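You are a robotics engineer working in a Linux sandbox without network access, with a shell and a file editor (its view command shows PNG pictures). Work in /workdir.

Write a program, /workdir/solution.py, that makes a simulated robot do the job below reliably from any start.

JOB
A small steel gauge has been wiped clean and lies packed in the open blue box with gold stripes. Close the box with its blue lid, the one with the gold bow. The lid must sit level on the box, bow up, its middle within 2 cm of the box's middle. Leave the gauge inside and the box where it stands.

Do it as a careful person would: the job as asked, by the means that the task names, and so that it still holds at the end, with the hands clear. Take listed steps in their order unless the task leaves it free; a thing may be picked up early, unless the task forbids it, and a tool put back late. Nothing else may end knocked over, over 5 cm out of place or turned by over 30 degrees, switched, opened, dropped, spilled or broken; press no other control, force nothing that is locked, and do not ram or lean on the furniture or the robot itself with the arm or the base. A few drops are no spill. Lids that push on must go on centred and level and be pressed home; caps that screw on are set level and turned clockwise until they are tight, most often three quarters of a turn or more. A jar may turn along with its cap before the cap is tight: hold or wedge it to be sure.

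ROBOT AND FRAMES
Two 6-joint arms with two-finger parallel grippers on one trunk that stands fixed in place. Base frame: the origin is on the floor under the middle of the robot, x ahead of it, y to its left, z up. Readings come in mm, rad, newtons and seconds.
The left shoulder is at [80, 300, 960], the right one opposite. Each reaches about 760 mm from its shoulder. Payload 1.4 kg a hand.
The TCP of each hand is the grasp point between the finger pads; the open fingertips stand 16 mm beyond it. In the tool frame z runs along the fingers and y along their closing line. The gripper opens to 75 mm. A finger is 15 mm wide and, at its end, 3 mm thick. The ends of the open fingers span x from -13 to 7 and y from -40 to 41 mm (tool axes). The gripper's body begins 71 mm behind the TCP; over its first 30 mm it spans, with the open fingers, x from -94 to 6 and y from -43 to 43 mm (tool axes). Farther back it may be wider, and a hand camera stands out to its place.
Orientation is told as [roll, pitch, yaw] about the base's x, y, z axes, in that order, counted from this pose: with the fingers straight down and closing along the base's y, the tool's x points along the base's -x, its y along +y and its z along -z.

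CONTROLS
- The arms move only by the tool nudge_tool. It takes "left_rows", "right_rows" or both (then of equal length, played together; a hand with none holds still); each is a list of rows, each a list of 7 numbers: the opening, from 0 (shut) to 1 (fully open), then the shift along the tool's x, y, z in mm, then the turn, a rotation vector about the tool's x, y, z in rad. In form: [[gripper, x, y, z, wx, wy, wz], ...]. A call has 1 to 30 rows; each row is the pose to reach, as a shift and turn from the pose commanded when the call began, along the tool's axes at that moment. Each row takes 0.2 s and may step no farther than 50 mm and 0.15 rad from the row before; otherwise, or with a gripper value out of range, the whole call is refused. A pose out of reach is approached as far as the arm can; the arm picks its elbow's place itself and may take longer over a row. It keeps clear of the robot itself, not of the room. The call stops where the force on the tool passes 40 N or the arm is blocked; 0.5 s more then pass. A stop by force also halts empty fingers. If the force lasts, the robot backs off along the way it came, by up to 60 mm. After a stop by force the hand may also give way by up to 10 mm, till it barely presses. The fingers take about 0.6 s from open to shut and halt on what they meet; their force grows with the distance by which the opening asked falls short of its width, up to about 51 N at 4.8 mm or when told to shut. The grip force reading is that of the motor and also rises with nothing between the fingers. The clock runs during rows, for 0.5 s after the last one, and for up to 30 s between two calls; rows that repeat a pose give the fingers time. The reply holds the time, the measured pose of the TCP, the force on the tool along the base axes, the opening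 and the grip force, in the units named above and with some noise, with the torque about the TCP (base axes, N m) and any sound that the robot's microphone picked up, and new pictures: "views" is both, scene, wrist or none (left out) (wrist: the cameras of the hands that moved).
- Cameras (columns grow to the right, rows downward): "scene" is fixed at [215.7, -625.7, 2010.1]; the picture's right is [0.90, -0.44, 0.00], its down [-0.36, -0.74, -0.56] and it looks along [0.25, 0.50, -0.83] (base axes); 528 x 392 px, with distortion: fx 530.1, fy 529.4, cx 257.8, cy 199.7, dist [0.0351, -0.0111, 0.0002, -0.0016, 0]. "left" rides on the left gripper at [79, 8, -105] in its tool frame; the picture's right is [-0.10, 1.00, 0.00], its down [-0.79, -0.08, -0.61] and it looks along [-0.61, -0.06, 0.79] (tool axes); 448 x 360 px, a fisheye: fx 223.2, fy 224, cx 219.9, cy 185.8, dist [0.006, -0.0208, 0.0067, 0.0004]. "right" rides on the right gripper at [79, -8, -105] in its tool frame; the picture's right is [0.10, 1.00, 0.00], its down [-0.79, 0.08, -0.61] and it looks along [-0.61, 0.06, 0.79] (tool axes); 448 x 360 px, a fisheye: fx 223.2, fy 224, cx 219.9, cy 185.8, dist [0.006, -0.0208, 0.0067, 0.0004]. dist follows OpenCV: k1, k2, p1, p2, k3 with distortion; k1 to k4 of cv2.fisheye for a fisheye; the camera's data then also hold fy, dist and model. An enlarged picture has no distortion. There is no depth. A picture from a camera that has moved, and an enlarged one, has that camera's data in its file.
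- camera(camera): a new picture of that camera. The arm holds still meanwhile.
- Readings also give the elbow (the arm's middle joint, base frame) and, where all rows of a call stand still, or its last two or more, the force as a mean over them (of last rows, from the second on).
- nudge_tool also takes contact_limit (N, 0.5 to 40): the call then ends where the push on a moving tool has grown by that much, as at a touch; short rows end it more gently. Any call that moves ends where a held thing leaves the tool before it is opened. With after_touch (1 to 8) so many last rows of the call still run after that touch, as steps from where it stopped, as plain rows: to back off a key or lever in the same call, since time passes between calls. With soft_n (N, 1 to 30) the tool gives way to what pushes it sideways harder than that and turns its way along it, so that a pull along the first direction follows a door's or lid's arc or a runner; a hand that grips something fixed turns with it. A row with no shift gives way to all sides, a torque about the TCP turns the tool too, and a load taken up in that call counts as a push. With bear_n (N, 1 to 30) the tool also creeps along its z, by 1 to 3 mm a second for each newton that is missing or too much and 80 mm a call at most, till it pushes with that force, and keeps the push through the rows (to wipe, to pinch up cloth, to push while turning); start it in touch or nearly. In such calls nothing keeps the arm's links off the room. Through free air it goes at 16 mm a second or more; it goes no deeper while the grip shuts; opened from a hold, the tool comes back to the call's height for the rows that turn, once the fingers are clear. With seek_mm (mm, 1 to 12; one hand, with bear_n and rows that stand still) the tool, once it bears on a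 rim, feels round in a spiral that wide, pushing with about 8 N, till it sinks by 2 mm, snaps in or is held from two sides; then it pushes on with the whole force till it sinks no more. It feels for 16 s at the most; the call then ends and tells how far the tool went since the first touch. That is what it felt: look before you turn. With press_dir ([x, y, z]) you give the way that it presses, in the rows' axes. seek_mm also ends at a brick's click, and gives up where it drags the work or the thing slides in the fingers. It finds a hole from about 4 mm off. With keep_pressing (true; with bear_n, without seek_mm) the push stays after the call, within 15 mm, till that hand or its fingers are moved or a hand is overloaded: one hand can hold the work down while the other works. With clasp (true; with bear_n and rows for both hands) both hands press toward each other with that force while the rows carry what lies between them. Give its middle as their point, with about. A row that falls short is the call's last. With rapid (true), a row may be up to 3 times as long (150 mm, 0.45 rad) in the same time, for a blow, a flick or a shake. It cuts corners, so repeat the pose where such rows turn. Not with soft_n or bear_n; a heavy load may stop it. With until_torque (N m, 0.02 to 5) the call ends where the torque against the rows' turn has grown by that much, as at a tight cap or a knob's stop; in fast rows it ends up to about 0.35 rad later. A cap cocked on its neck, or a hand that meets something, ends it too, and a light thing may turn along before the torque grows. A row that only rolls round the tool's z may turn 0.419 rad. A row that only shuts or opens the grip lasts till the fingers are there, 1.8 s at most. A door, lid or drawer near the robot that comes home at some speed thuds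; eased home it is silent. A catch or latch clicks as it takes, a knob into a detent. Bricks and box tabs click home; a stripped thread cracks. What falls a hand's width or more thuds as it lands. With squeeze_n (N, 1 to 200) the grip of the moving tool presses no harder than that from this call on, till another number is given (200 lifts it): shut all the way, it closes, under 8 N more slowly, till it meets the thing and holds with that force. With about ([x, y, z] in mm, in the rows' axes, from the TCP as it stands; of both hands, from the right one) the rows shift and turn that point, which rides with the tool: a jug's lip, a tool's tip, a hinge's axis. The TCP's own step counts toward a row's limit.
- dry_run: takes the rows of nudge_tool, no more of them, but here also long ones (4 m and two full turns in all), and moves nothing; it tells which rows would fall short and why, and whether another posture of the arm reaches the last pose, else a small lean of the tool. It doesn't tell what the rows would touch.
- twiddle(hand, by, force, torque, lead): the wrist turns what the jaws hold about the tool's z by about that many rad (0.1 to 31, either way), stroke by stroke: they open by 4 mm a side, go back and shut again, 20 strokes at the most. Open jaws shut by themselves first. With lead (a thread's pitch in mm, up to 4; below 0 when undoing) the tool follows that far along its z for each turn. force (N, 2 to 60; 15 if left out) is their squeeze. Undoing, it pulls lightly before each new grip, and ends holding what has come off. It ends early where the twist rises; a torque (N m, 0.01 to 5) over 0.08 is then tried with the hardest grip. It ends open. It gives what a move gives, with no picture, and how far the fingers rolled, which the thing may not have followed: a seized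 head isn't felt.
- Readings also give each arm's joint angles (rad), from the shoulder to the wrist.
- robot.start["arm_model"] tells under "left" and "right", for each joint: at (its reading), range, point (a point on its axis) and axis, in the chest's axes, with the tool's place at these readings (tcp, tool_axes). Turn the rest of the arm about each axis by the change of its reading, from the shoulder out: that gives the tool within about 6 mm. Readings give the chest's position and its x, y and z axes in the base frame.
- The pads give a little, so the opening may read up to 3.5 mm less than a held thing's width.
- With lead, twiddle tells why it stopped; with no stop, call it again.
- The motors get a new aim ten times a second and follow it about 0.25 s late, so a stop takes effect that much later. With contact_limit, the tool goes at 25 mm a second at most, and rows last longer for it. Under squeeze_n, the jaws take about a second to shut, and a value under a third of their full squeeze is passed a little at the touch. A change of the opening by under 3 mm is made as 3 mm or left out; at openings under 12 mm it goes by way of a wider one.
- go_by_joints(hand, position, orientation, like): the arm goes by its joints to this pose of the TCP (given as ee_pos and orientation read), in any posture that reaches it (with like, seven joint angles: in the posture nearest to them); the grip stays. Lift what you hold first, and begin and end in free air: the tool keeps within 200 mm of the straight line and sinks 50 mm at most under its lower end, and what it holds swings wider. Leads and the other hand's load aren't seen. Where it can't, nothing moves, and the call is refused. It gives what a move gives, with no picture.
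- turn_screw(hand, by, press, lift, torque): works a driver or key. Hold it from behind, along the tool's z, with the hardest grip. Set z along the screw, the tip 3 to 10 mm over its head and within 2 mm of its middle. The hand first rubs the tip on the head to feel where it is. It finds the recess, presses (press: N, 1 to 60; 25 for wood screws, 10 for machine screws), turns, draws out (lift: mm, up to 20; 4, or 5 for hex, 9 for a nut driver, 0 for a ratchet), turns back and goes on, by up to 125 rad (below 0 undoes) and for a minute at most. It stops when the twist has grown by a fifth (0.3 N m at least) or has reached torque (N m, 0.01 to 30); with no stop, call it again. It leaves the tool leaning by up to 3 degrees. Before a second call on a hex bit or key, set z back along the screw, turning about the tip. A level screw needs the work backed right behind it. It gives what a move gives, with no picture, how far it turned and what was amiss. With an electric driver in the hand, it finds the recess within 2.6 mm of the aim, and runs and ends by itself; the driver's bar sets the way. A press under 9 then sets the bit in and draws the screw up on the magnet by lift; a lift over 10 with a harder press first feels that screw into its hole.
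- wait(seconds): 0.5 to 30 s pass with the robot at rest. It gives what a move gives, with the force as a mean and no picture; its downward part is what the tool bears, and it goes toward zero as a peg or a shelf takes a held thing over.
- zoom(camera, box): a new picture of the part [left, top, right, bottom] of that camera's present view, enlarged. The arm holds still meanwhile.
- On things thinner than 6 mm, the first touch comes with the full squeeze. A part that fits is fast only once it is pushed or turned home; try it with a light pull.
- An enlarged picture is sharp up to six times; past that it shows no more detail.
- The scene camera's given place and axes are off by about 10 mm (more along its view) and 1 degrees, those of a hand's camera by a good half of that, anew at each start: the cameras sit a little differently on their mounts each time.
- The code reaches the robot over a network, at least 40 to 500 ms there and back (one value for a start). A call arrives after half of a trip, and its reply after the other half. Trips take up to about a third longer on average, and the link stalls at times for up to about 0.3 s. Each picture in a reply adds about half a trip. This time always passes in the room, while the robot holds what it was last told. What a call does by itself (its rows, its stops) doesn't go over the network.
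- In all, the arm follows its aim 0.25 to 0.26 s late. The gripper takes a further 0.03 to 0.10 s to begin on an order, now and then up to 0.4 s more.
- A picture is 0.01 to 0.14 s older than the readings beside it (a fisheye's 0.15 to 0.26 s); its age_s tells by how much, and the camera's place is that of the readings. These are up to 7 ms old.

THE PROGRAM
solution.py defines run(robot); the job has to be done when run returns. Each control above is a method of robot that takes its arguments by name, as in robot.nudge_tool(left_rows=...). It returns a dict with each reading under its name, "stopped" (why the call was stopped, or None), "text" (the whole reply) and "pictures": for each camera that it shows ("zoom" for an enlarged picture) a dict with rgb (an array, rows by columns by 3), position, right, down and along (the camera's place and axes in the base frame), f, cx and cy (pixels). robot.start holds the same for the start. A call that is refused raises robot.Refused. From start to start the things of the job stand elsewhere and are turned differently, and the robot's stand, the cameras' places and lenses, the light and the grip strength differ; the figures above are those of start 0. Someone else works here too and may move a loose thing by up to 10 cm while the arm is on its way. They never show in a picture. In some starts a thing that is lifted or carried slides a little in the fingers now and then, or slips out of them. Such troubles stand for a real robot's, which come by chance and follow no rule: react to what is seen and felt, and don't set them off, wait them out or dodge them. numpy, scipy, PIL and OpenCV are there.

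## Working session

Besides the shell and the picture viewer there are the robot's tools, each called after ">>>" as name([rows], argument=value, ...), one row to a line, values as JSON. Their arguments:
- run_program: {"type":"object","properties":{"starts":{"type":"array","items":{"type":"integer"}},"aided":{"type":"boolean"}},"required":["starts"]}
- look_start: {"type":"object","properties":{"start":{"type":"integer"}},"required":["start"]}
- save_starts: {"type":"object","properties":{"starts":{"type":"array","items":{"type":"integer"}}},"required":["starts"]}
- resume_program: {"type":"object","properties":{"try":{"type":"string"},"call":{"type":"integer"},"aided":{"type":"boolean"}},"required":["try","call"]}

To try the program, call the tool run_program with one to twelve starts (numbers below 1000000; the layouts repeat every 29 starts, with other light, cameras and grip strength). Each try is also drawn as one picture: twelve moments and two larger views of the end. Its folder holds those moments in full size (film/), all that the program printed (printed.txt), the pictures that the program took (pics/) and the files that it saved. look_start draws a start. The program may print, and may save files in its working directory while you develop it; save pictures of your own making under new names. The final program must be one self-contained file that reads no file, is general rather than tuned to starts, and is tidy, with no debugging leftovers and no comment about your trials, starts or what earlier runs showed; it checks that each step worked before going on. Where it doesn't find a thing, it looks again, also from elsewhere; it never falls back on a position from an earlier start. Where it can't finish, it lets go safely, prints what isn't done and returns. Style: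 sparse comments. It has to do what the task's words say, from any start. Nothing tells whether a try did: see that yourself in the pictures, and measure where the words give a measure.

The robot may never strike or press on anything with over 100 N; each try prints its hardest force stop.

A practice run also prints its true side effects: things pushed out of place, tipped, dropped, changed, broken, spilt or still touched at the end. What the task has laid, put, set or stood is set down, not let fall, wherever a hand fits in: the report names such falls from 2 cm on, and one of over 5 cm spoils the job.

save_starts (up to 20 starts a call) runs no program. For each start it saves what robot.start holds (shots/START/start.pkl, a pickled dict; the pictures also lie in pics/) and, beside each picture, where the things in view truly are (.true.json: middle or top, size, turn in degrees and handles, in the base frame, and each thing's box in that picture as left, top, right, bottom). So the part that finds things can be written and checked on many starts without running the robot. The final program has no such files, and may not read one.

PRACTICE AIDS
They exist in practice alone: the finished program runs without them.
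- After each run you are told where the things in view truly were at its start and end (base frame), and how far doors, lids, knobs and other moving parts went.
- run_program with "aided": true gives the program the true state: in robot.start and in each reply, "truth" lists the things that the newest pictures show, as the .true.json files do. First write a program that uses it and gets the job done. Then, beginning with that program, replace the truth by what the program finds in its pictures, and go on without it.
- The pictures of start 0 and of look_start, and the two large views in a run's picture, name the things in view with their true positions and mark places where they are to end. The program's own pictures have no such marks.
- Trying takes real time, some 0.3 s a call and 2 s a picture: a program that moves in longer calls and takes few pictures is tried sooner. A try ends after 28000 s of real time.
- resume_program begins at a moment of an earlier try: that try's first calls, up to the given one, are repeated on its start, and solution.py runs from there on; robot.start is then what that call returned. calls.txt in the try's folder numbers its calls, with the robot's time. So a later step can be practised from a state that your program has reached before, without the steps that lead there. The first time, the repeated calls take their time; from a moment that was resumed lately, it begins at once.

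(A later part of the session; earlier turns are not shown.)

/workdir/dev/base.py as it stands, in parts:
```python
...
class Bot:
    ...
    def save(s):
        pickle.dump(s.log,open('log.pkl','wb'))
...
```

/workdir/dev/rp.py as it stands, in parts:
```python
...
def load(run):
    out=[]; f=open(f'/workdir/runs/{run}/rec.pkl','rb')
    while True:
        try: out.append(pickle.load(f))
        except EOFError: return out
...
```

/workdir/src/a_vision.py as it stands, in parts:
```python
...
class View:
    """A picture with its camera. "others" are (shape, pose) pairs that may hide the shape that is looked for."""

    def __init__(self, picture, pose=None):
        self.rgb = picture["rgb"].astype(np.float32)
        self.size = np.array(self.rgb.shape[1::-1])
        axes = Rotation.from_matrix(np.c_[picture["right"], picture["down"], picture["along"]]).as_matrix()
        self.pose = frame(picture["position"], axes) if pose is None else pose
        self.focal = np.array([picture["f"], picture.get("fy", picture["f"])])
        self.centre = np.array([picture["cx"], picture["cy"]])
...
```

```bash
cd /workdir; python3 - <<'P'
from PIL import Image, ImageDraw
import glob
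ds=sorted(glob.glob('runs/030_start*'))
m=Image.new('RGB',(4*440,3*327))
for i,d in enumerate(ds):
    f=sorted(glob.glob(d+'/film/*.png'))[-1]
    im=Image.open(f).convert('RGB').resize((440,327)); ImageDraw.Draw(im).text((5,5),d[-4:],fill=(255,0,255))
    m.paste(im,((i%4)*440,(i//4)*327))
m.save('dev/m.png')
P
cat runs/030_start8724/calls.txt | sed 's/ s nudge_tool/n/;s/ s camera/c/;s/ s zoom/z/' | head -60 | tr '\n' ';'; ls runs/030_start8724/pics | grep png | head -30 | tr '\n' ' '
```

```text
1 3.1n;2 6.3n;3 6.6c;4 7.0c;5 7.5c;6 14.5n;7 18.3n;8 18.6c;9 21.7n;10 22.9n;11 23.2c;12 25.9n;13 27.1n;14 27.4c;15 31.2n;16 32.4n;17 34.0n;18 36.6n;19 38.8n;20 41.6n;21 41.9c;22 42.3c;23 42.7c;24 48.9n;25 52.6n;26 52.9c;27 55.5n;28 56.9n;29 57.2c;30 59.4n;31 60.6n;32 61.8n;33 63.0n;34 63.2c;35 66.7n;36 66.9c;37 68.8n;38 70.2n;39 70.4c;40 73.6n;41 73.8c;42 75.7n;43 77.1n;44 78.7n;45 81.5n;46 83.7n;47 86.2n;48 86.5c;49 86.9c;50 87.4c;51 94.8n;52 98.0n;53 98.3c;54 102.3n;55 102.6c;56 103.0c;57 103.4c;58 115.5n;59 115.8c;60 118.3n;000_left.png 000_right.png 000_scene.png 004_scene.png 005_left.png 006_right.png 010_right.png 014_right.png 018_right.png 027_scene.png 028_left.png 029_right.png 033_right.png 037_right.png 043_right.png 046_right.png 049_right.png 052_right.png 061_scene.png 062_left.png 063_right.png 067_left.png 070_scene.png 071_left.png 072_right.png 075_left.png 078_left.png 084_left.png 087_left.png 091_left.png 
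```

View /workdir/dev/m.png

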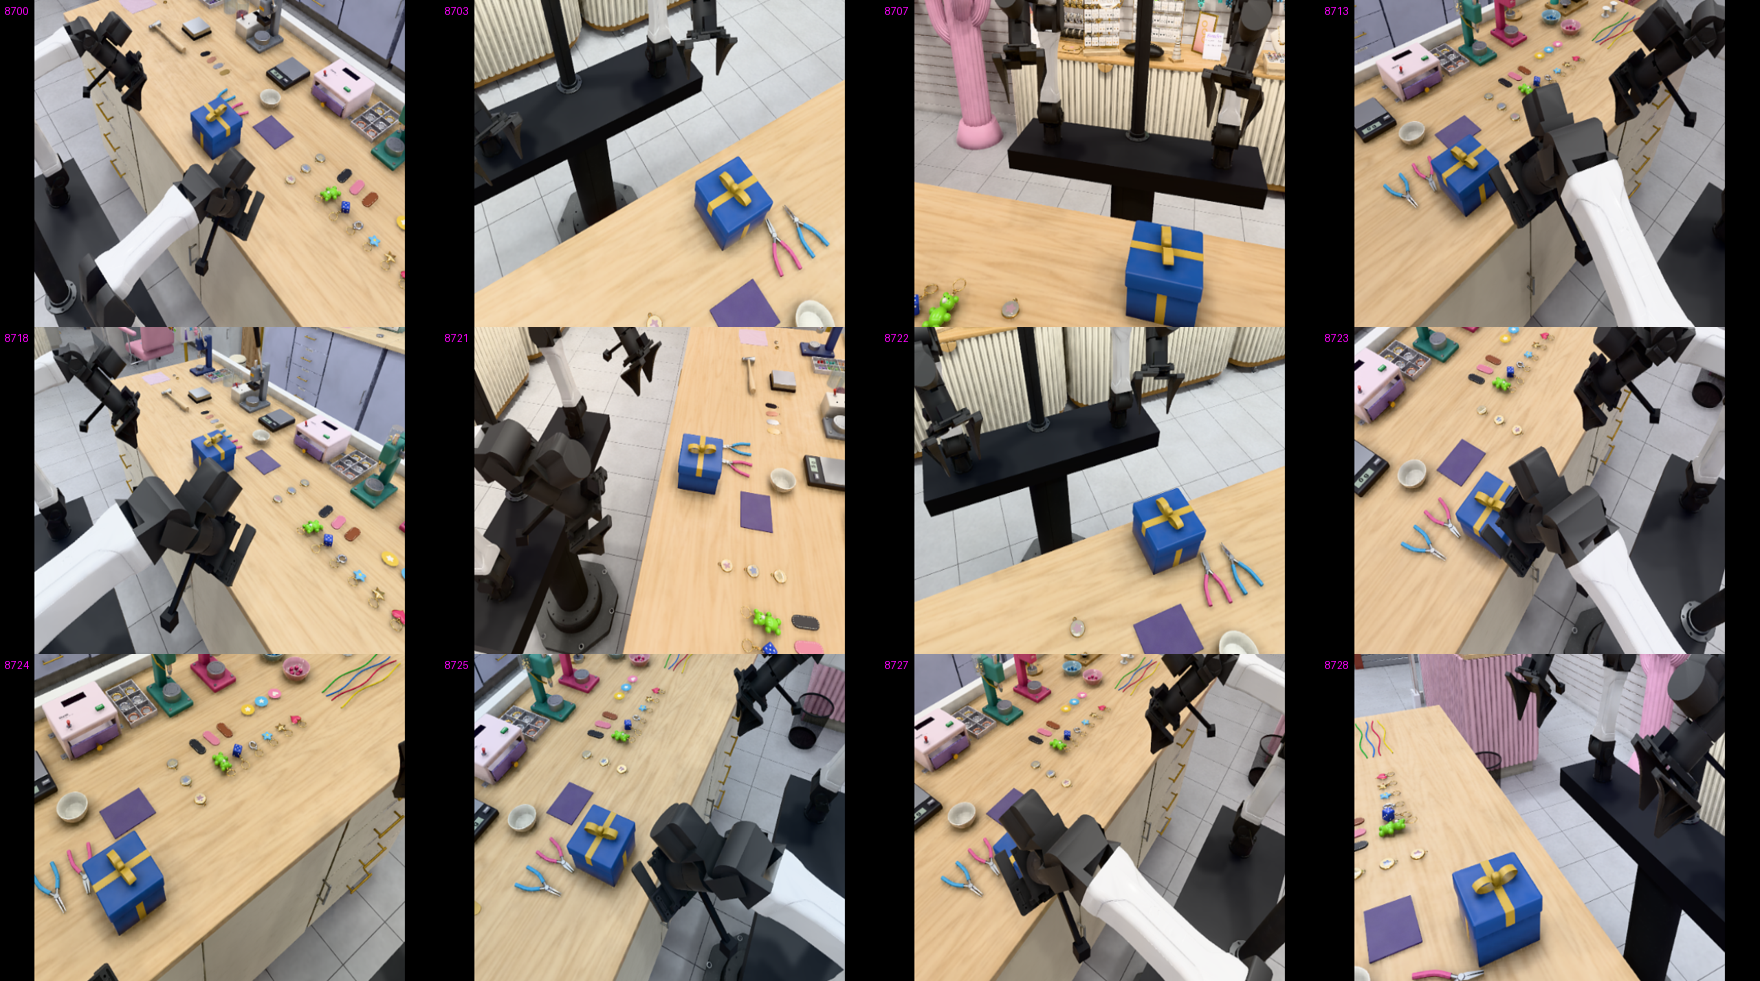

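View /workdir/runs/030_start8724/film.png

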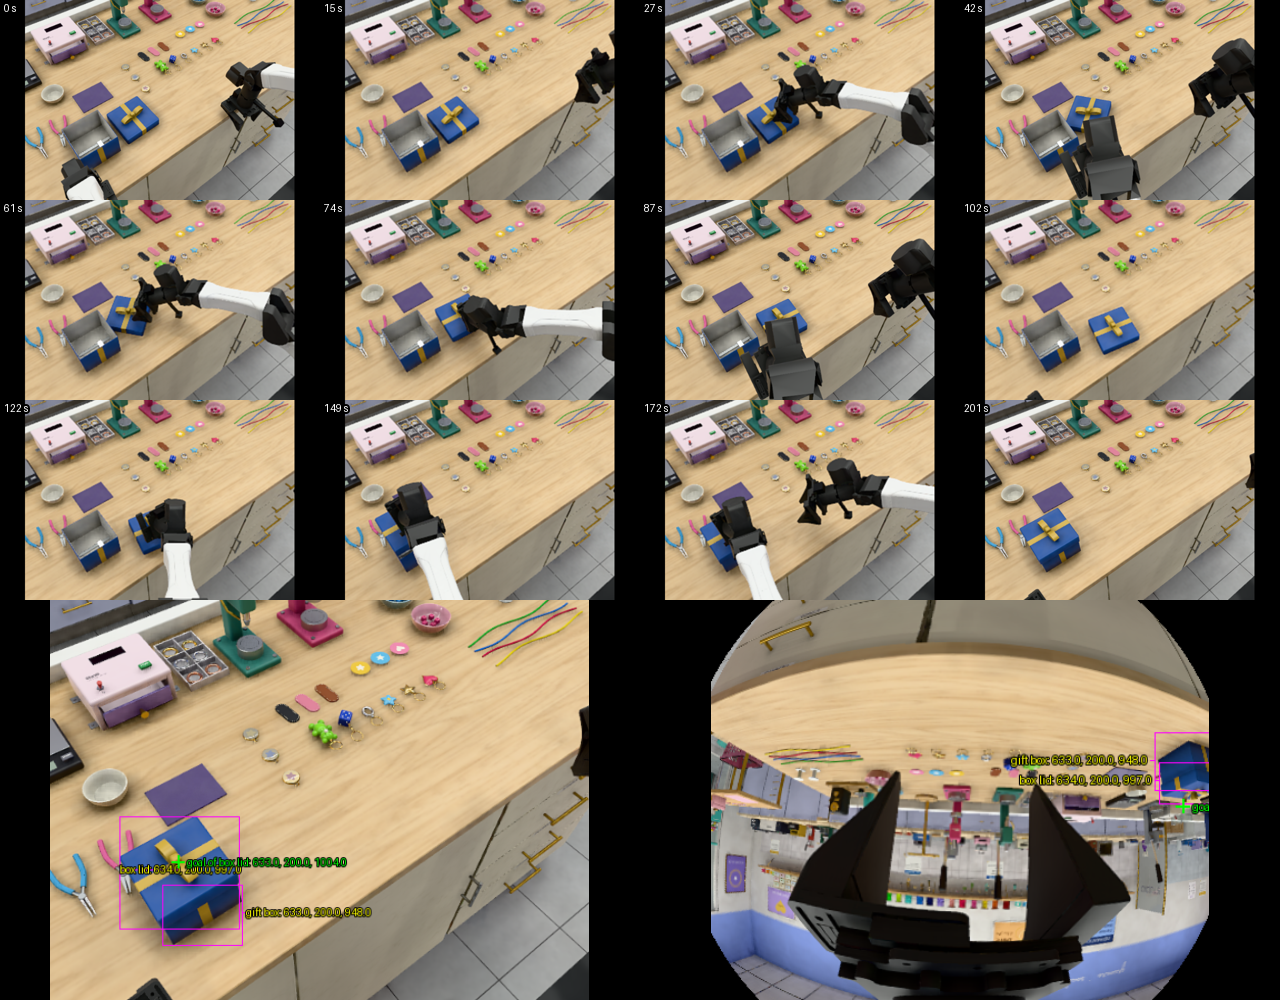

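View /workdir/runs/030_start8723/film.png

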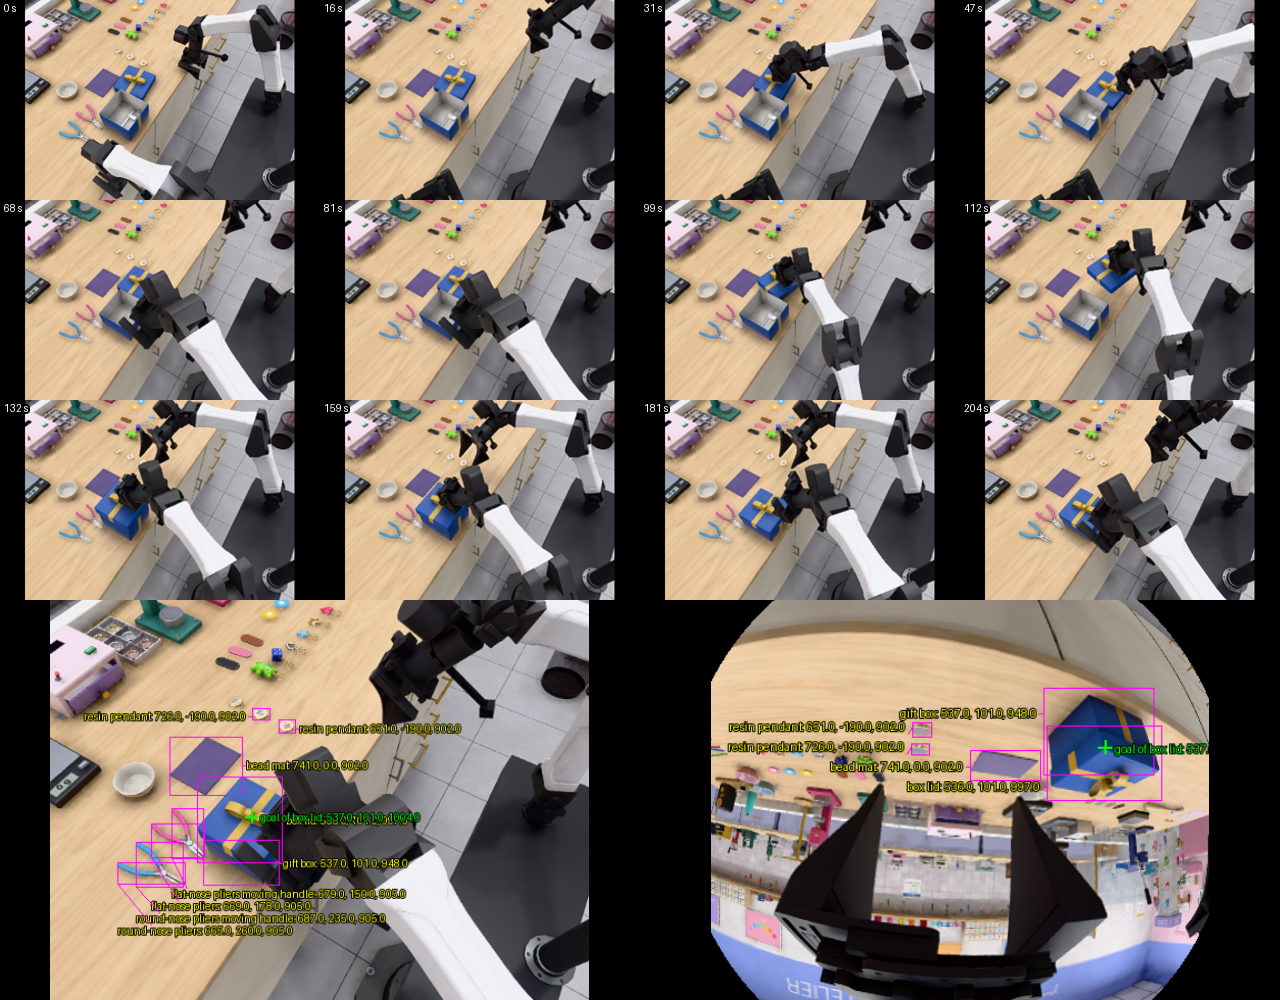

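>>> run_program(starts=[11601,11602,11604,11605,11610,11614,11616,11617,11619,11620,11626,11612])

```text
start 11601: the program ran to its end; ended at 126 s after 84 calls; force stops 0; side effects: none; picture: runs/031_start11601/film.png
truly, at the start (base frame, mm): box lid middle [522.0, -143.0, 926.0], turned -168.0 degrees; gift box middle [513.0, 150.0, 948.0], turned 90.0 degrees; lobe gauge middle [502.0, 150.0, 907.0], turned 90.0 degrees; round-nose pliers middle [637.0, 310.0, 905.0], turned -175.0 degrees; round-nose pliers moving handle middle [659.0, 285.0, 905.0], turned to 5.0 degrees (shut 0.0, open 30.0); flat-nose pliers middle [641.0, 228.0, 905.0], turned 170.0 degrees; flat-nose pliers moving handle middle [651.0, 200.0, 905.0], turned to 5.0 degrees (shut 0.0, open 30.0); resin pendant middle [623.0, -140.0, 902.0], turned 90.0 degrees; resin pendant middle [698.0, -140.0, 902.0], turned 90.0 degrees; resin bear keyring middle [782.0, -260.0, 915.0], turned 83.0 degrees; bead mat middle [713.0, 50.0, 902.0], turned 90.0 degrees; resin pendant middle [773.0, -140.0, 902.0], turned 90.0 degrees; composing table bead cupboard door middle [474.0, 325.0, 485.0], turned to 0.0 degrees (shut 0.0, open 105.0); composing table cord cupboard door middle [474.0, -225.0, 485.0], turned to 0.0 degrees (shut 0.0, open 105.0); flower charm middle [779.0, -446.0, 904.0], turned 89.0 degrees; weighing dish middle [803.0, 170.0, 914.0], turned 90.0 degrees
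truly, at the end (base frame, mm): box lid middle [513.0, 152.0, 997.0], turned -180.0 degrees; gift box middle [513.0, 151.0, 948.0], turned 90.0 degrees; resin pendant middle [623.0, -140.0, 902.0], turned 90.0 degrees; flat-nose pliers moving handle middle [651.0, 200.0, 905.0], turned to 5.0 degrees (shut 0.0, open 30.0); round-nose pliers moving handle middle [659.0, 285.0, 905.0], turned to 5.0 degrees (shut 0.0, open 30.0); flat-nose pliers middle [641.0, 228.0, 905.0], turned 170.0 degrees; round-nose pliers middle [637.0, 310.0, 905.0], turned -175.0 degrees; resin pendant middle [698.0, -140.0, 902.0], turned 90.0 degrees
truly, parts that move: round-nose pliers moving handle turns from 0 (shut) to 30 (open) degrees: 5 at the start, 5 to 5 on the way, 5 at the end; flat-nose pliers moving handle turns from 0 (shut) to 30 (open) degrees: 5 at the start, 5 to 5 on the way, 5 at the end; composing table bead cupboard door turns from 0 (shut) to 105 (open) degrees: 0 at the start, 0 to 0 on the way, 0 at the end; composing table cord cupboard door turns from 0 (shut) to 105 (open) degrees: 0 at the start, 0 to 0 on the way, 0 at the end; bead scale tare key slides from 0 (shut) to 3 (open) mm: -0 at the start, -0 to -0 on the way, -0 at the end
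The box is closed.

start 11602: the program ran to its end; ended at 132 s after 89 calls; force stops 0; side effects: none; picture: runs/031_start11602/film.png
truly, at the start (base frame, mm): box lid middle [535.0, -168.0, 926.0], turned 168.0 degrees; gift box middle [615.0, 150.0, 948.0], turned 90.0 degrees; lobe gauge middle [604.0, 150.0, 907.0], turned 90.0 degrees; round-nose pliers middle [739.0, 310.0, 905.0], turned -175.0 degrees; resin pendant middle [725.0, -140.0, 902.0], turned 90.0 degrees; round-nose pliers moving handle middle [761.0, 285.0, 905.0], turned to 5.0 degrees (shut 0.0, open 30.0); flat-nose pliers middle [743.0, 228.0, 905.0], turned 170.0 degrees; flat-nose pliers moving handle middle [753.0, 200.0, 905.0], turned to 5.0 degrees (shut 0.0, open 30.0); dice keyring middle [776.0, -322.0, 909.0], turned 83.0 degrees; resin bear keyring middle [782.0, -260.0, 915.0], turned 83.0 degrees; swivel clasp middle [779.0, -384.0, 903.0], turned 84.0 degrees; composing table bead cupboard door middle [474.0, 325.0, 485.0], turned to 0.0 degrees (shut 0.0, open 105.0); composing table cord cupboard door middle [474.0, -225.0, 485.0], turned to 0.0 degrees (shut 0.0, open 105.0); flower charm middle [779.0, -446.0, 904.0], turned 89.0 degrees; resin pendant middle [800.0, -140.0, 902.0], turned 90.0 degrees; star charm middle [779.0, -508.0, 904.0], turned 99.0 degrees
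truly, at the end (base frame, mm): box lid middle [615.0, 152.0, 997.0], turned -180.0 degrees; gift box middle [614.0, 151.0, 948.0], turned 90.0 degrees; resin pendant middle [725.0, -140.0, 902.0], turned 90.0 degrees; flat-nose pliers moving handle middle [753.0, 200.0, 905.0], turned to 5.0 degrees (shut 0.0, open 30.0); flat-nose pliers middle [743.0, 228.0, 905.0], turned 170.0 degrees; round-nose pliers moving handle middle [761.0, 285.0, 905.0], turned to 5.0 degrees (shut 0.0, open 30.0); round-nose pliers middle [739.0, 310.0, 905.0], turned -175.0 degrees
truly, parts that move: round-nose pliers moving handle turns from 0 (shut) to 30 (open) degrees: 5 at the start, 5 to 5 on the way, 5 at the end; flat-nose pliers moving handle turns from 0 (shut) to 30 (open) degrees: 5 at the start, 5 to 5 on the way, 5 at the end; composing table bead cupboard door turns from 0 (shut) to 105 (open) degrees: 0 at the start, 0 to 0 on the way, 0 at the end; composing table cord cupboard door turns from 0 (shut) to 105 (open) degrees: 0 at the start, 0 to 0 on the way, 0 at the end
The box is closed.

start 11604: the program ran to its end; ended at 125 s after 83 calls; force stops 0; side effects: none; picture: runs/031_start11604/film.png
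truly, at the start (base frame, mm): box lid middle [557.0, -78.0, 926.0], turned -94.0 degrees; gift box middle [575.0, 200.0, 948.0], turned 90.0 degrees; lobe gauge middle [564.0, 200.0, 907.0], turned 90.0 degrees; flat-nose pliers moving handle middle [713.0, 250.0, 905.0], turned to 5.0 degrees (shut 0.0, open 30.0); flat-nose pliers middle [703.0, 278.0, 905.0], turned 170.0 degrees; round-nose pliers moving handle middle [721.0, 335.0, 905.0], turned to 5.0 degrees (shut 0.0, open 30.0); round-nose pliers middle [699.0, 360.0, 905.0], turned -175.0 degrees; resin pendant middle [685.0, -90.0, 902.0], turned 90.0 degrees; swivel clasp middle [779.0, -334.0, 903.0], turned 84.0 degrees; dice keyring middle [776.0, -272.0, 909.0], turned 83.0 degrees; flower charm middle [779.0, -396.0, 904.0], turned 89.0 degrees; resin bear keyring middle [782.0, -210.0, 915.0], turned 83.0 degrees; composing table bead cupboard door middle [474.0, 375.0, 485.0], turned to 0.0 degrees (shut 0.0, open 105.0); resin pendant middle [760.0, -90.0, 902.0], turned 90.0 degrees; star charm middle [779.0, -458.0, 904.0], turned 99.0 degrees; bead mat middle [775.0, 100.0, 902.0], turned 90.0 degrees
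truly, at the end (base frame, mm): box lid middle [575.0, 200.0, 997.0], turned -180.0 degrees; gift box middle [575.0, 200.0, 948.0], turned 90.0 degrees; flat-nose pliers moving handle middle [713.0, 250.0, 905.0], turned to 5.0 degrees (shut 0.0, open 30.0); flat-nose pliers middle [703.0, 278.0, 905.0], turned 170.0 degrees; round-nose pliers moving handle middle [721.0, 335.0, 905.0], turned to 5.0 degrees (shut 0.0, open 30.0); resin pendant middle [685.0, -90.0, 902.0], turned 90.0 degrees; round-nose pliers middle [699.0, 360.0, 905.0], turned -175.0 degrees
truly, parts that move: flat-nose pliers moving handle turns from 0 (shut) to 30 (open) degrees: 5 at the start, 5 to 5 on the way, 5 at the end; round-nose pliers moving handle turns from 0 (shut) to 30 (open) degrees: 5 at the start, 5 to 5 on the way, 5 at the end; composing table bead cupboard door turns from 0 (shut) to 105 (open) degrees: 0 at the start, 0 to 0 on the way, 0 at the end; composing table cord cupboard door turns from 0 (shut) to 105 (open) degrees: 0 at the start, 0 to 0 on the way, 0 at the end; bead scale tare key slides from 0 (shut) to 3 (open) mm: -0 at the start, -0 to -0 on the way, -0 at the end
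The box is closed.

start 11605: the program ran to its end; ended at 198 s after 109 calls; force stops 0; side effects: none; picture: runs/031_start11605/film.png
truly, at the start (base frame, mm): box lid middle [598.0, -8.0, 926.0], turned 0.0 degrees; gift box middle [622.0, 150.0, 948.0], turned 90.0 degrees; round-nose pliers middle [746.0, 310.0, 905.0], turned -175.0 degrees; round-nose pliers moving handle middle [768.0, 285.0, 905.0], turned to 5.0 degrees (shut 0.0, open 30.0); resin pendant middle [732.0, -140.0, 902.0], turned 90.0 degrees; flat-nose pliers middle [750.0, 228.0, 905.0], turned 170.0 degrees; flat-nose pliers moving handle middle [760.0, 200.0, 905.0], turned to 5.0 degrees (shut 0.0, open 30.0); composing table bead cupboard door middle [524.0, 325.0, 485.0], turned to 0.0 degrees (shut 0.0, open 105.0); composing table cord cupboard door middle [524.0, -225.0, 485.0], turned to 0.0 degrees (shut 0.0, open 105.0); resin pendant middle [807.0, -140.0, 902.0], turned 90.0 degrees
truly, at the end (base frame, mm): box lid middle [622.0, 150.0, 997.0], turned 0.0 degrees; gift box middle [621.0, 150.0, 948.0], turned 90.0 degrees; resin pendant middle [732.0, -140.0, 902.0], turned 90.0 degrees; flat-nose pliers moving handle middle [760.0, 200.0, 905.0], turned to 5.0 degrees (shut 0.0, open 30.0); flat-nose pliers middle [750.0, 228.0, 905.0], turned 170.0 degrees; round-nose pliers moving handle middle [768.0, 285.0, 905.0], turned to 5.0 degrees (shut 0.0, open 30.0)
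truly, parts that move: round-nose pliers moving handle turns from 0 (shut) to 30 (open) degrees: 5 at the start, 5 to 5 on the way, 5 at the end; flat-nose pliers moving handle turns from 0 (shut) to 30 (open) degrees: 5 at the start, 5 to 5 on the way, 5 at the end; composing table bead cupboard door turns from 0 (shut) to 105 (open) degrees: 0 at the start, 0 to 0 on the way, 0 at the end; composing table cord cupboard door turns from 0 (shut) to 105 (open) degrees: 0 at the start, 0 to 0 on the way, 0 at the end; bead scale tare key slides from 0 (shut) to 3 (open) mm: -0 at the start, -0 to -0 on the way, -0 at the end
Setback: the left arm was stopped: stopped in row 9 (left hand): the held thing left the tool; the commanded pose is now the measured one
The box is closed.

start 11610: the program ran to its end; ended at 138 s after 82 calls; force stops 0; side effects: none; picture: runs/031_start11610/film.png
truly, at the start (base frame, mm): box lid middle [593.0, -109.0, 926.0], turned 21.0 degrees; gift box middle [648.0, 100.0, 948.0], turned 90.0 degrees; lobe gauge middle [637.0, 100.0, 907.0], turned 90.0 degrees; resin pendant middle [758.0, -190.0, 902.0], turned 90.0 degrees; round-nose pliers middle [772.0, 260.0, 905.0], turned -175.0 degrees; round-nose pliers moving handle middle [794.0, 235.0, 905.0], turned to 5.0 degrees (shut 0.0, open 30.0); flat-nose pliers middle [776.0, 178.0, 905.0], turned 170.0 degrees; flat-nose pliers moving handle middle [786.0, 150.0, 905.0], turned to 5.0 degrees (shut 0.0, open 30.0); composing table cord cupboard door middle [524.0, -275.0, 485.0], turned to 0.0 degrees (shut 0.0, open 105.0); composing table bead cupboard door middle [524.0, 275.0, 485.0], turned to 0.0 degrees (shut 0.0, open 105.0)
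truly, at the end (base frame, mm): box lid middle [649.0, 100.0, 997.0], turned -1.0 degrees; gift box middle [648.0, 100.0, 948.0], turned 90.0 degrees
truly, parts that move: round-nose pliers moving handle turns from 0 (shut) to 30 (open) degrees: 5 at the start, 5 to 5 on the way, 5 at the end; flat-nose pliers moving handle turns from 0 (shut) to 30 (open) degrees: 5 at the start, 5 to 5 on the way, 5 at the end; composing table cord cupboard door turns from 0 (shut) to 105 (open) degrees: 0 at the start, 0 to 0 on the way, 0 at the end; composing table bead cupboard door turns from 0 (shut) to 105 (open) degrees: 0 at the start, 0 to 0 on the way, 0 at the end; bead scale tare key slides from 0 (shut) to 3 (open) mm: -0 at the start, -0 to -0 on the way, -0 at the end
The box is closed.

start 11614: the program ran to its end; ended at 131 s after 86 calls; force stops 0; side effects: none; picture: runs/031_start11614/film.png
truly, at the start (base frame, mm): box lid middle [576.0, -24.0, 926.0], turned 58.0 degrees; gift box middle [598.0, 200.0, 948.0], turned 90.0 degrees; flat-nose pliers moving handle middle [736.0, 250.0, 905.0], turned to 5.0 degrees (shut 0.0, open 30.0); flat-nose pliers middle [726.0, 278.0, 905.0], turned 170.0 degrees; round-nose pliers moving handle middle [744.0, 335.0, 905.0], turned to 5.0 degrees (shut 0.0, open 30.0); round-nose pliers middle [722.0, 360.0, 905.0], turned -175.0 degrees; resin pendant middle [708.0, -90.0, 902.0], turned 90.0 degrees; composing table bead cupboard door middle [524.0, 375.0, 485.0], turned to 0.0 degrees (shut 0.0, open 105.0); composing table cord cupboard door middle [524.0, -175.0, 485.0], turned to 0.0 degrees (shut 0.0, open 105.0); resin pendant middle [783.0, -90.0, 902.0], turned 90.0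 degrees; swivel clasp middle [829.0, -334.0, 903.0], turned 84.0 degrees; bead mat middle [798.0, 100.0, 902.0], turned 90.0 degrees
truly, at the end (base frame, mm): box lid middle [598.0, 201.0, 997.0], turned 0.0 degrees; gift box middle [598.0, 200.0, 948.0], turned 90.0 degrees; flat-nose pliers moving handle middle [736.0, 250.0, 905.0], turned to 5.0 degrees (shut 0.0, open 30.0); flat-nose pliers middle [726.0, 278.0, 905.0], turned 170.0 degrees; round-nose pliers moving handle middle [744.0, 335.0, 905.0], turned to 5.0 degrees (shut 0.0, open 30.0); resin pendant middle [708.0, -90.0, 902.0], turned 90.0 degrees; round-nose pliers middle [722.0, 360.0, 905.0], turned -175.0 degrees
truly, parts that move: flat-nose pliers moving handle turns from 0 (shut) to 30 (open) degrees: 5 at the start, 5 to 5 on the way, 5 at the end; round-nose pliers moving handle turns from 0 (shut) to 30 (open) degrees: 5 at the start, 5 to 5 on the way, 5 at the end; composing table bead cupboard door turns from 0 (shut) to 105 (open) degrees: 0 at the start, 0 to 0 on the way, 0 at the end; composing table cord cupboard door turns from 0 (shut) to 105 (open) degrees: 0 at the start, 0 to 0 on the way, 0 at the end; bead scale tare key slides from 0 (shut) to 3 (open) mm: -0 at the start, -0 to -0 on the way, -0 at the end
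The box is closed.

start 11616: the program ran to its end; ended at 134 s after 93 calls; force stops 0; side effects: none; picture: runs/031_start11616/film.png
truly, at the start (base frame, mm): box lid middle [568.0, -37.0, 926.0], turned 42.0 degrees; gift box middle [577.0, 200.0, 948.0], turned 90.0 degrees; lobe gauge middle [566.0, 200.0, 907.0], turned 90.0 degrees; flat-nose pliers moving handle middle [715.0, 250.0, 905.0], turned to 5.0 degrees (shut 0.0, open 30.0); flat-nose pliers middle [705.0, 278.0, 905.0], turned 170.0 degrees; round-nose pliers moving handle middle [723.0, 335.0, 905.0], turned to 5.0 degrees (shut 0.0, open 30.0); round-nose pliers middle [701.0, 360.0, 905.0], turned -175.0 degrees; resin pendant middle [687.0, -90.0, 902.0], turned 90.0 degrees; swivel clasp middle [779.0, -334.0, 903.0], turned 84.0 degrees; dice keyring middle [776.0, -272.0, 909.0], turned 83.0 degrees; flower charm middle [779.0, -396.0, 904.0], turned 89.0 degrees; resin bear keyring middle [782.0, -210.0, 915.0], turned 83.0 degrees; composing table bead cupboard door middle [474.0, 375.0, 485.0], turned to 0.0 degrees (shut 0.0, open 105.0); resin pendant middle [762.0, -90.0, 902.0], turned 90.0 degrees; star charm middle [779.0, -458.0, 904.0], turned 99.0 degrees; composing table cord cupboard door middle [474.0, -175.0, 485.0], turned to 0.0 degrees (shut 0.0, open 105.0)
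truly, at the end (base frame, mm): box lid middle [574.0, 201.0, 997.0], turned 2.0 degrees; gift box middle [574.0, 201.0, 948.0], turned 92.0 degrees; resin pendant middle [687.0, -90.0, 902.0], turned 90.0 degrees; flat-nose pliers moving handle middle [715.0, 250.0, 905.0], turned to 5.0 degrees (shut 0.0, open 30.0); flat-nose pliers middle [705.0, 278.0, 905.0], turned 170.0 degrees; round-nose pliers moving handle middle [723.0, 335.0, 905.0], turned to 5.0 degrees (shut 0.0, open 30.0); round-nose pliers middle [701.0, 360.0, 905.0], turned -175.0 degrees
truly, parts that move: flat-nose pliers moving handle turns from 0 (shut) to 30 (open) degrees: 5 at the start, 5 to 5 on the way, 5 at the end; round-nose pliers moving handle turns from 0 (shut) to 30 (open) degrees: 5 at the start, 5 to 5 on the way, 5 at the end; composing table bead cupboard door turns from 0 (shut) to 105 (open) degrees: 0 at the start, 0 to 0 on the way, 0 at the end; composing table cord cupboard door turns from 0 (shut) to 105 (open) degrees: 0 at the start, 0 to 0 on the way, 0 at the end; bead scale tare key slides from 0 (shut) to 3 (open) mm: -0 at the start, -0 to -0 on the way, -0 at the end
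The box is closed.

start 11617: the program ran to its end; ended at 133 s after 90 calls; force stops 0; side effects: none; picture: runs/031_start11617/film.png
truly, at the start (base frame, mm): box lid middle [550.0, -192.0, 926.0], turned -165.0 degrees; gift box middle [613.0, 150.0, 948.0], turned 90.0 degrees; lobe gauge middle [602.0, 150.0, 907.0], turned 90.0 degrees; resin pendant middle [723.0, -140.0, 902.0], turned 90.0 degrees; flat-nose pliers moving handle middle [751.0, 200.0, 905.0], turned to 5.0 degrees (shut 0.0, open 30.0); dice keyring middle [776.0, -322.0, 909.0], turned 83.0 degrees; swivel clasp middle [779.0, -384.0, 903.0], turned 84.0 degrees; resin bear keyring middle [782.0, -260.0, 915.0], turned 83.0 degrees; composing table bead cupboard door middle [474.0, 325.0, 485.0], turned to 0.0 degrees (shut 0.0, open 105.0); composing table cord cupboard door middle [474.0, -225.0, 485.0], turned to 0.0 degrees (shut 0.0, open 105.0); flower charm middle [779.0, -446.0, 904.0], turned 89.0 degrees; resin pendant middle [798.0, -140.0, 902.0], turned 90.0 degrees; star charm middle [779.0, -508.0, 904.0], turned 99.0 degrees
truly, at the end (base frame, mm): box lid middle [614.0, 150.0, 997.0], turned -180.0 degrees; gift box middle [613.0, 150.0, 948.0], turned 90.0 degrees; resin pendant middle [723.0, -140.0, 902.0], turned 90.0 degrees; flat-nose pliers moving handle middle [751.0, 200.0, 905.0], turned to 5.0 degrees (shut 0.0, open 30.0); flat-nose pliers middle [741.0, 228.0, 905.0], turned 170.0 degrees; round-nose pliers moving handle middle [759.0, 285.0, 905.0], turned to 5.0 degrees (shut 0.0, open 30.0); round-nose pliers middle [737.0, 310.0, 905.0], turned -175.0 degrees
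truly, parts that move: flat-nose pliers moving handle turns from 0 (shut) to 30 (open) degrees: 5 at the start, 5 to 5 on the way, 5 at the end; composing table bead cupboard door turns from 0 (shut) to 105 (open) degrees: 0 at the start, 0 to 0 on the way, 0 at the end; composing table cord cupboard door turns from 0 (shut) to 105 (open) degrees: 0 at the start, 0 to 0 on the way, 0 at the end; round-nose pliers moving handle turns from 0 (shut) to 30 (open) degrees: 5 at the start, 5 to 5 on the way, 5 at the end; bead scale tare key slides from 0 (shut) to 3 (open) mm: -0 at the start, -0 to -0 on the way, -0 at the end
The box is closed.

start 11619: the program ran to its end; ended at 188 s after 96 calls; force stops 0; side effects: none; picture: runs/031_start11619/film.png
truly, at the start (base frame, mm): box lid middle [509.0, -163.0, 926.0], turned -169.0 degrees; gift box middle [562.0, 150.0, 948.0], turned 90.0 degrees; round-nose pliers middle [686.0, 310.0, 905.0], turned -175.0 degrees; round-nose pliers moving handle middle [708.0, 285.0, 905.0], turned to 5.0 degrees (shut 0.0, open 30.0); flat-nose pliers middle [690.0, 228.0, 905.0], turned 170.0 degrees; flat-nose pliers moving handle middle [700.0, 200.0, 905.0], turned to 5.0 degrees (shut 0.0, open 30.0); resin pendant middle [672.0, -140.0, 902.0], turned 90.0 degrees; composing table bead cupboard door middle [474.0, 325.0, 485.0], turned to 0.0 degrees (shut 0.0, open 105.0); composing table cord cupboard door middle [474.0, -225.0, 485.0], turned to 0.0 degrees (shut 0.0, open 105.0); bead mat middle [762.0, 50.0, 902.0], turned 90.0 degrees
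truly, at the end (base frame, mm): box lid middle [560.0, 152.0, 997.0], turned -178.0 degrees; gift box middle [559.0, 151.0, 948.0], turned 92.0 degrees; resin pendant middle [672.0, -140.0, 902.0], turned 90.0 degrees; flat-nose pliers moving handle middle [700.0, 200.0, 905.0], turned to 5.0 degrees (shut 0.0, open 30.0); round-nose pliers moving handle middle [708.0, 285.0, 905.0], turned to 5.0 degrees (shut 0.0, open 30.0); flat-nose pliers middle [690.0, 228.0, 905.0], turned 170.0 degrees; round-nose pliers middle [686.0, 310.0, 905.0], turned -175.0 degrees; resin pendant middle [747.0, -140.0, 902.0], turned 90.0 degrees
truly, parts that move: round-nose pliers moving handle turns from 0 (shut) to 30 (open) degrees: 5 at the start, 5 to 5 on the way, 5 at the end; flat-nose pliers moving handle turns from 0 (shut) to 30 (open) degrees: 5 at the start, 5 to 5 on the way, 5 at the end; composing table bead cupboard door turns from 0 (shut) to 105 (open) degrees: 0 at the start, 0 to 0 on the way, 0 at the end; composing table cord cupboard door turns from 0 (shut) to 105 (open) degrees: 0 at the start, 0 to 0 on the way, 0 at the end
The box is closed.

start 11620: the program ran to its end; ended at 161 s after 90 calls; force stops 0; side effects: none; picture: runs/031_start11620/film.png
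truly, at the start (base frame, mm): box lid middle [611.0, -238.0, 926.0], turned -60.0 degrees; gift box middle [634.0, 100.0, 948.0], turned 90.0 degrees; lobe gauge middle [623.0, 100.0, 907.0], turned 90.0 degrees; resin pendant middle [744.0, -190.0, 902.0], turned 90.0 degrees; round-nose pliers middle [758.0, 260.0, 905.0], turned -175.0 degrees; round-nose pliers moving handle middle [780.0, 235.0, 905.0], turned to 5.0 degrees (shut 0.0, open 30.0); flat-nose pliers middle [762.0, 178.0, 905.0], turned 170.0 degrees; resin bear keyring middle [782.0, -310.0, 915.0], turned 83.0 degrees; flat-nose pliers moving handle middle [772.0, 150.0, 905.0], turned to 5.0 degrees (shut 0.0, open 30.0); dice keyring middle [776.0, -372.0, 909.0], turned 83.0 degrees; composing table cord cupboard door middle [474.0, -275.0, 485.0], turned to 0.0 degrees (shut 0.0, open 105.0); composing table bead cupboard door middle [474.0, 275.0, 485.0], turned to 0.0 degrees (shut 0.0, open 105.0); swivel clasp middle [779.0, -434.0, 903.0], turned 84.0 degrees; resin pendant middle [819.0, -190.0, 902.0], turned 90.0 degrees; flower charm middle [779.0, -496.0, 904.0], turned 89.0 degrees
truly, at the end (base frame, mm): box lid middle [635.0, 100.0, 997.0], turned 0.0 degrees; gift box middle [634.0, 100.0, 948.0], turned 90.0 degrees; resin pendant middle [744.0, -190.0, 902.0], turned 90.0 degrees
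truly, parts that move: round-nose pliers moving handle turns from 0 (shut) to 30 (open) degrees: 5 at the start, 5 to 5 on the way, 5 at the end; flat-nose pliers moving handle turns from 0 (shut) to 30 (open) degrees: 5 at the start, 5 to 5 on the way, 5 at the end; composing table cord cupboard door turns from 0 (shut) to 105 (open) degrees: 0 at the start, 0 to 0 on the way, 0 at the end; composing table bead cupboard door turns from 0 (shut) to 105 (open) degrees: 0 at the start, 0 to 0 on the way, 0 at the end; bead scale tare key slides from 0 (shut) to 3 (open) mm: -0 at the start, -0 to -0 on the way, -0 at the end
The box is closed.

start 11626: the program ran to its end; ended at 100 s after 59 calls; force stops 0; side effects: none; picture: runs/031_start11626/film.png
truly, at the start (base frame, mm): box lid middle [618.0, -96.0, 926.0], turned 128.0 degrees; gift box middle [680.0, 184.0, 948.0], turned 90.0 degrees; dice keyring middle [776.0, -322.0, 909.0], turned 83.0 degrees; swivel clasp middle [779.0, -384.0, 903.0], turned 84.0 degrees; resin bear keyring middle [782.0, -260.0, 915.0], turned 83.0 degrees; composing table bead cupboard door middle [474.0, 325.0, 485.0], turned to 0.0 degrees (shut 0.0, open 105.0); composing table cord cupboard door middle [474.0, -225.0, 485.0], turned to 0.0 degrees (shut 0.0, open 105.0); flower charm middle [779.0, -446.0, 904.0], turned 89.0 degrees; flat-nose pliers moving handle middle [818.0, 234.0, 905.0], turned to 5.0 degrees (shut 0.0, open 30.0); round-nose pliers moving handle middle [826.0, 319.0, 905.0], turned to 5.0 degrees (shut 0.0, open 30.0); flat-nose pliers middle [808.0, 262.0, 905.0], turned 170.0 degrees; round-nose pliers middle [804.0, 344.0, 905.0], turned -175.0 degrees; resin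 pendant middle [790.0, -106.0, 902.0], turned 90.0 degrees; star charm middle [779.0, -508.0, 904.0], turned 99.0 degrees
truly, at the end (base frame, mm): box lid middle [682.0, 184.0, 997.0], turned 180.0 degrees; gift box middle [681.0, 184.0, 948.0], turned 90.0 degrees
truly, parts that move: composing table bead cupboard door turns from 0 (shut) to 105 (open) degrees: 0 at the start, 0 to 0 on the way, 0 at the end; composing table cord cupboard door turns from 0 (shut) to 105 (open) degrees: 0 at the start, 0 to 0 on the way, 0 at the end; flat-nose pliers moving handle turns from 0 (shut) to 30 (open) degrees: 5 at the start, 5 to 5 on the way, 5 at the end; round-nose pliers moving handle turns from 0 (shut) to 30 (open) degrees: 5 at the start, 5 to 5 on the way, 5 at the end; bead scale tare key slides from 0 (shut) to 3 (open) mm: -0 at the start, -0 to -0 on the way, -0 at the end
The box is closed.

start 11612: the program ran to its end; ended at 129 s after 94 calls; force stops 0; side effects: none; picture: runs/031_start11612/film.png
truly, at the start (base frame, mm): box lid middle [528.0, -163.0, 926.0], turned 171.0 degrees; gift box middle [549.0, 100.0, 948.0], turned 90.0 degrees; resin pendant middle [659.0, -190.0, 902.0], turned 90.0 degrees; round-nose pliers middle [673.0, 260.0, 905.0], turned -175.0 degrees; round-nose pliers moving handle middle [695.0, 235.0, 905.0], turned to 5.0 degrees (shut 0.0, open 30.0); flat-nose pliers middle [677.0, 178.0, 905.0], turned 170.0 degrees; flat-nose pliers moving handle middle [687.0, 150.0, 905.0], turned to 5.0 degrees (shut 0.0, open 30.0); dice keyring middle [776.0, -372.0, 909.0], turned 83.0 degrees; composing table cord cupboard door middle [474.0, -275.0, 485.0], turned to 0.0 degrees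 (shut 0.0, open 105.0); composing table bead cupboard door middle [474.0, 275.0, 485.0], turned to 0.0 degrees (shut 0.0, open 105.0); swivel clasp middle [779.0, -434.0, 903.0], turned 84.0 degrees; flower charm middle [779.0, -496.0, 904.0], turned 89.0 degrees
truly, at the end (base frame, mm): box lid middle [546.0, 100.0, 997.0], turned -180.0 degrees; gift box middle [547.0, 100.0, 948.0], turned 90.0 degrees; resin pendant middle [659.0, -190.0, 902.0], turned 90.0 degrees; round-nose pliers middle [673.0, 260.0, 905.0], turned -175.0 degrees; round-nose pliers moving handle middle [695.0, 235.0, 905.0], turned to 5.0 degrees (shut 0.0, open 30.0); flat-nose pliers middle [677.0, 178.0, 905.0], turned 170.0 degrees; flat-nose pliers moving handle middle [687.0, 150.0, 905.0], turned to 5.0 degrees (shut 0.0, open 30.0); resin pendant middle [734.0, -190.0, 902.0], turned 90.0 degrees
truly, parts that move: round-nose pliers moving handle turns from 0 (shut) to 30 (open) degrees: 5 at the start, 5 to 5 on the way, 5 at the end; flat-nose pliers moving handle turns from 0 (shut) to 30 (open) degrees: 5 at the start, 5 to 5 on the way, 5 at the end; composing table cord cupboard door turns from 0 (shut) to 105 (open) degrees: 0 at the start, 0 to 0 on the way, 0 at the end; composing table bead cupboard door turns from 0 (shut) to 105 (open) degrees: 0 at the start, 0 to 0 on the way, 0 at the end
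The box is closed.
```

View /workdir/runs/031_start11605/film.png

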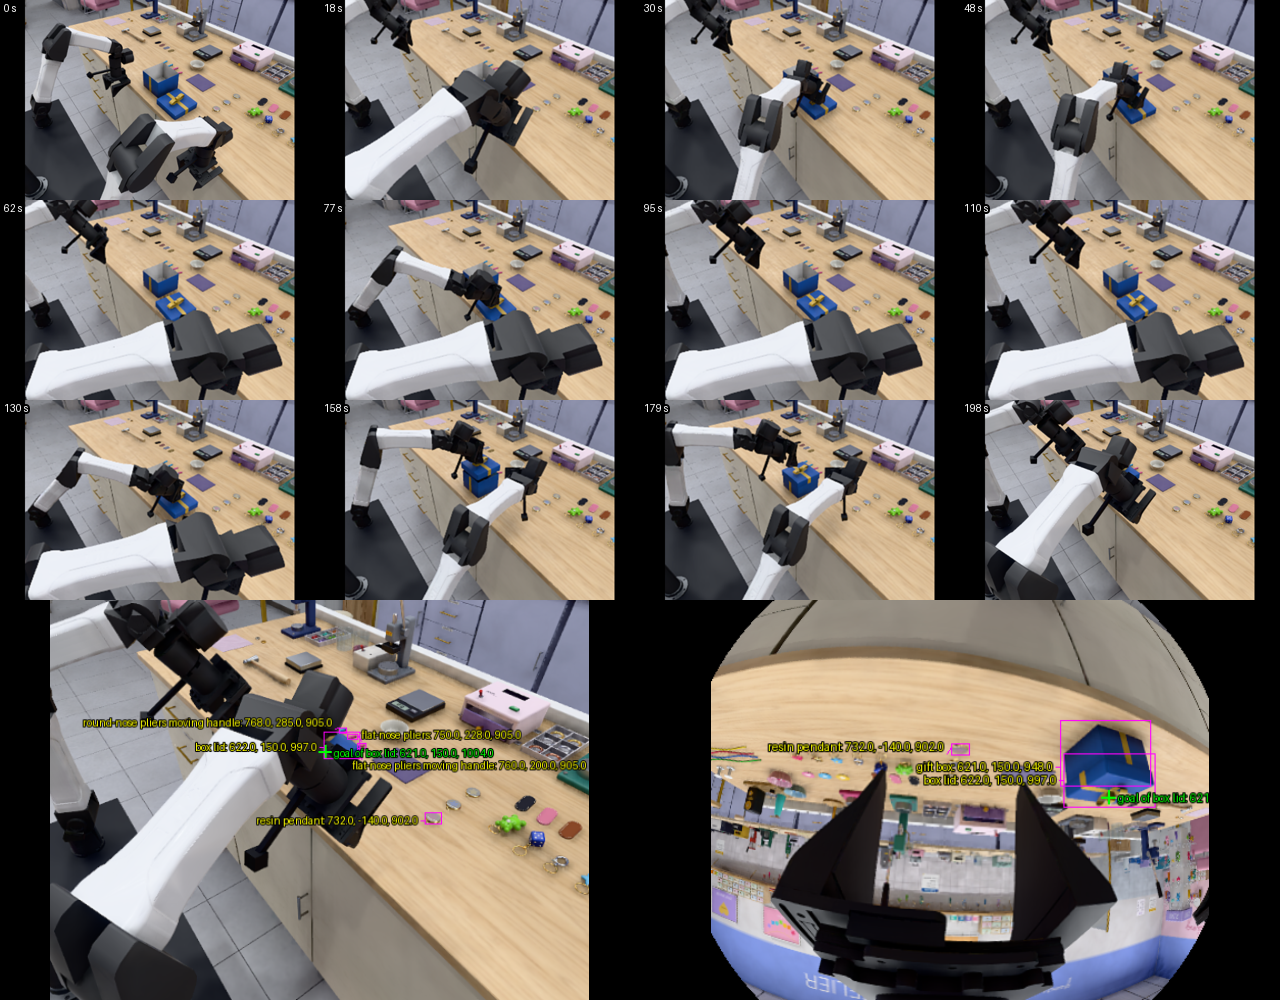

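```bash
cd /workdir; python3 - <<'P'
from PIL import Image, ImageDraw
import glob, json
ds=sorted(glob.glob('runs/031_start*'))
m=Image.new('RGB',(4*360,3*268))
for i,d in enumerate(ds):
    f=sorted(glob.glob(d+'/film/*.png'))[-1]
    im=Image.open(f).convert('RGB').resize((360,268)); ImageDraw.Draw(im).text((5,5),d[-5:],fill=(255,0,255))
    m.paste(im,((i%4)*360,(i//4)*268))
m.save('dev/m.png')
for f in sorted(glob.glob('runs/031_start11605/pics/*left.json'))[:22]: print(f[-13:-5],[round(x) for x in json.load(open(f))['position']],end='; ')
P
echo; cat runs/031_start11605/calls.txt | sed 's/ s nudge_tool/n/;s/ s camera/c/;s/ s zoom/z/' | head -70 | tr '\n' ';'; echo; md5sum solution.py runs/031_start11605/solution.py runs/030_start8700/solution.py; grep -n "#" solution.py | cut -c1-125; grep -n "print(" solution.py
```

```text
000_left [318, 308, 990]; 005_left [253, 311, 1154]; 039_left [267, 313, 1154]; 044_left [369, -24, 1003]; 048_left [413, -32, 968]; 050_left [432, -29, 942]; 053_left [435, -30, 944]; 056_left [434, -31, 967]; 057_left [434, -31, 967]; 070_left [261, 188, 1170]; 075_left [375, -37, 1002]; 079_left [428, -38, 968]; 084_left [448, -33, 938]; 086_left [448, -33, 938]; 090_left [449, -33, 961]; 091_left [449, -33, 961]; 097_left [435, -14, 1066]; 104_left [484, 135, 1063]; 109_left [480, 134, 1054]; 113_left [482, 134, 1031]; 118_left [481, 135, 1026]; 132_left [263, 190, 1167]; 
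1 3.1n;2 6.4n;3 6.8c;4 7.2c;5 7.6c;6 18.2n;7 21.9n;8 22.2c;9 25.2n;10 26.6n;11 27.0c;12 29.2n;13 30.4n;14 31.6n;15 31.9c;16 35.7n;17 36.0c;18 37.9n;19 39.3n;20 39.6c;21 41.2n;22 41.5c;23 43.4n;24 44.6n;25 46.0n;26 47.5n;27 50.2n;28 52.1n;29 54.9n;30 55.3c;31 55.8c;32 56.4c;33 62.0n;34 65.8n;35 66.1c;36 68.6n;37 70.0n;38 70.3c;39 72.3n;40 72.6c;41 76.8n;42 77.1c;43 79.0n;44 80.5n;45 80.8c;46 81.3c;47 81.8z;48 82.3z;49 86.8n;50 88.0n;51 89.6n;52 92.2n;53 94.6n;54 96.9n;55 97.3c;56 97.7c;57 98.2c;58 109.8n;59 113.0n;60 113.3c;61 116.0n;62 117.4n;63 117.8c;64 120.0n;65 121.2n;66 122.5n;67 122.7c;68 126.5n;69 126.8c;70 128.7n;
aa4b4c6dd15c10f8cf46370a6e81dd07  solution.py
aa4b4c6dd15c10f8cf46370a6e81dd07  runs/031_start11605/solution.py
aa4b4c6dd15c10f8cf46370a6e81dd07  runs/030_start8700/solution.py
21:# ---------------------------------------------------------------- geometry
87:# ---------------------------------------------------------------- the two shapes
125:        # A face that is seen almost edge-on mirrors the room: it counts as unseen, and its borders as blurred.
164:# ---------------------------------------------------------------- pictures
352:# ---------------------------------------------------------------- arms
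357:# Balls (x, y, z, radius in the tool frame) that cover the open fingers, the gripper's body, the wrist and the camera.
548:# ---------------------------------------------------------------- where things are
551:SEATED = -26.0  # height of the lid's rim over the box's when it is home
553:# Doubts about a pose (mm, rad).
731:# ---------------------------------------------------------------- plans
733:TWIST = rad(6)       # the bow is turned on the lid by this much
735:CROSSING = 30.0      # height of the lid's rim over the box's while it is carried there
737:LOOKOUTS = ((370, 260, 1120, -20, 38), (380, 180, 1130, -5, 36), (350, 370, 1130, 5, 40))  # x, y, z, heading, lean
738:ASIDE = (350, 380, 1120, -30, 42)  # where an idle hand leaves the other one room
740:Pick = namedtuple("Pick", "cost arm lid before grasp")  # the tool's pose in the lid's frame before and after shutting
926:# ---------------------------------------------------------------- the job
1153:                print("The box is closed.")
1158:            print("Setback:", trouble)
1161:    print("Not done: the lid is not on the box.")
```

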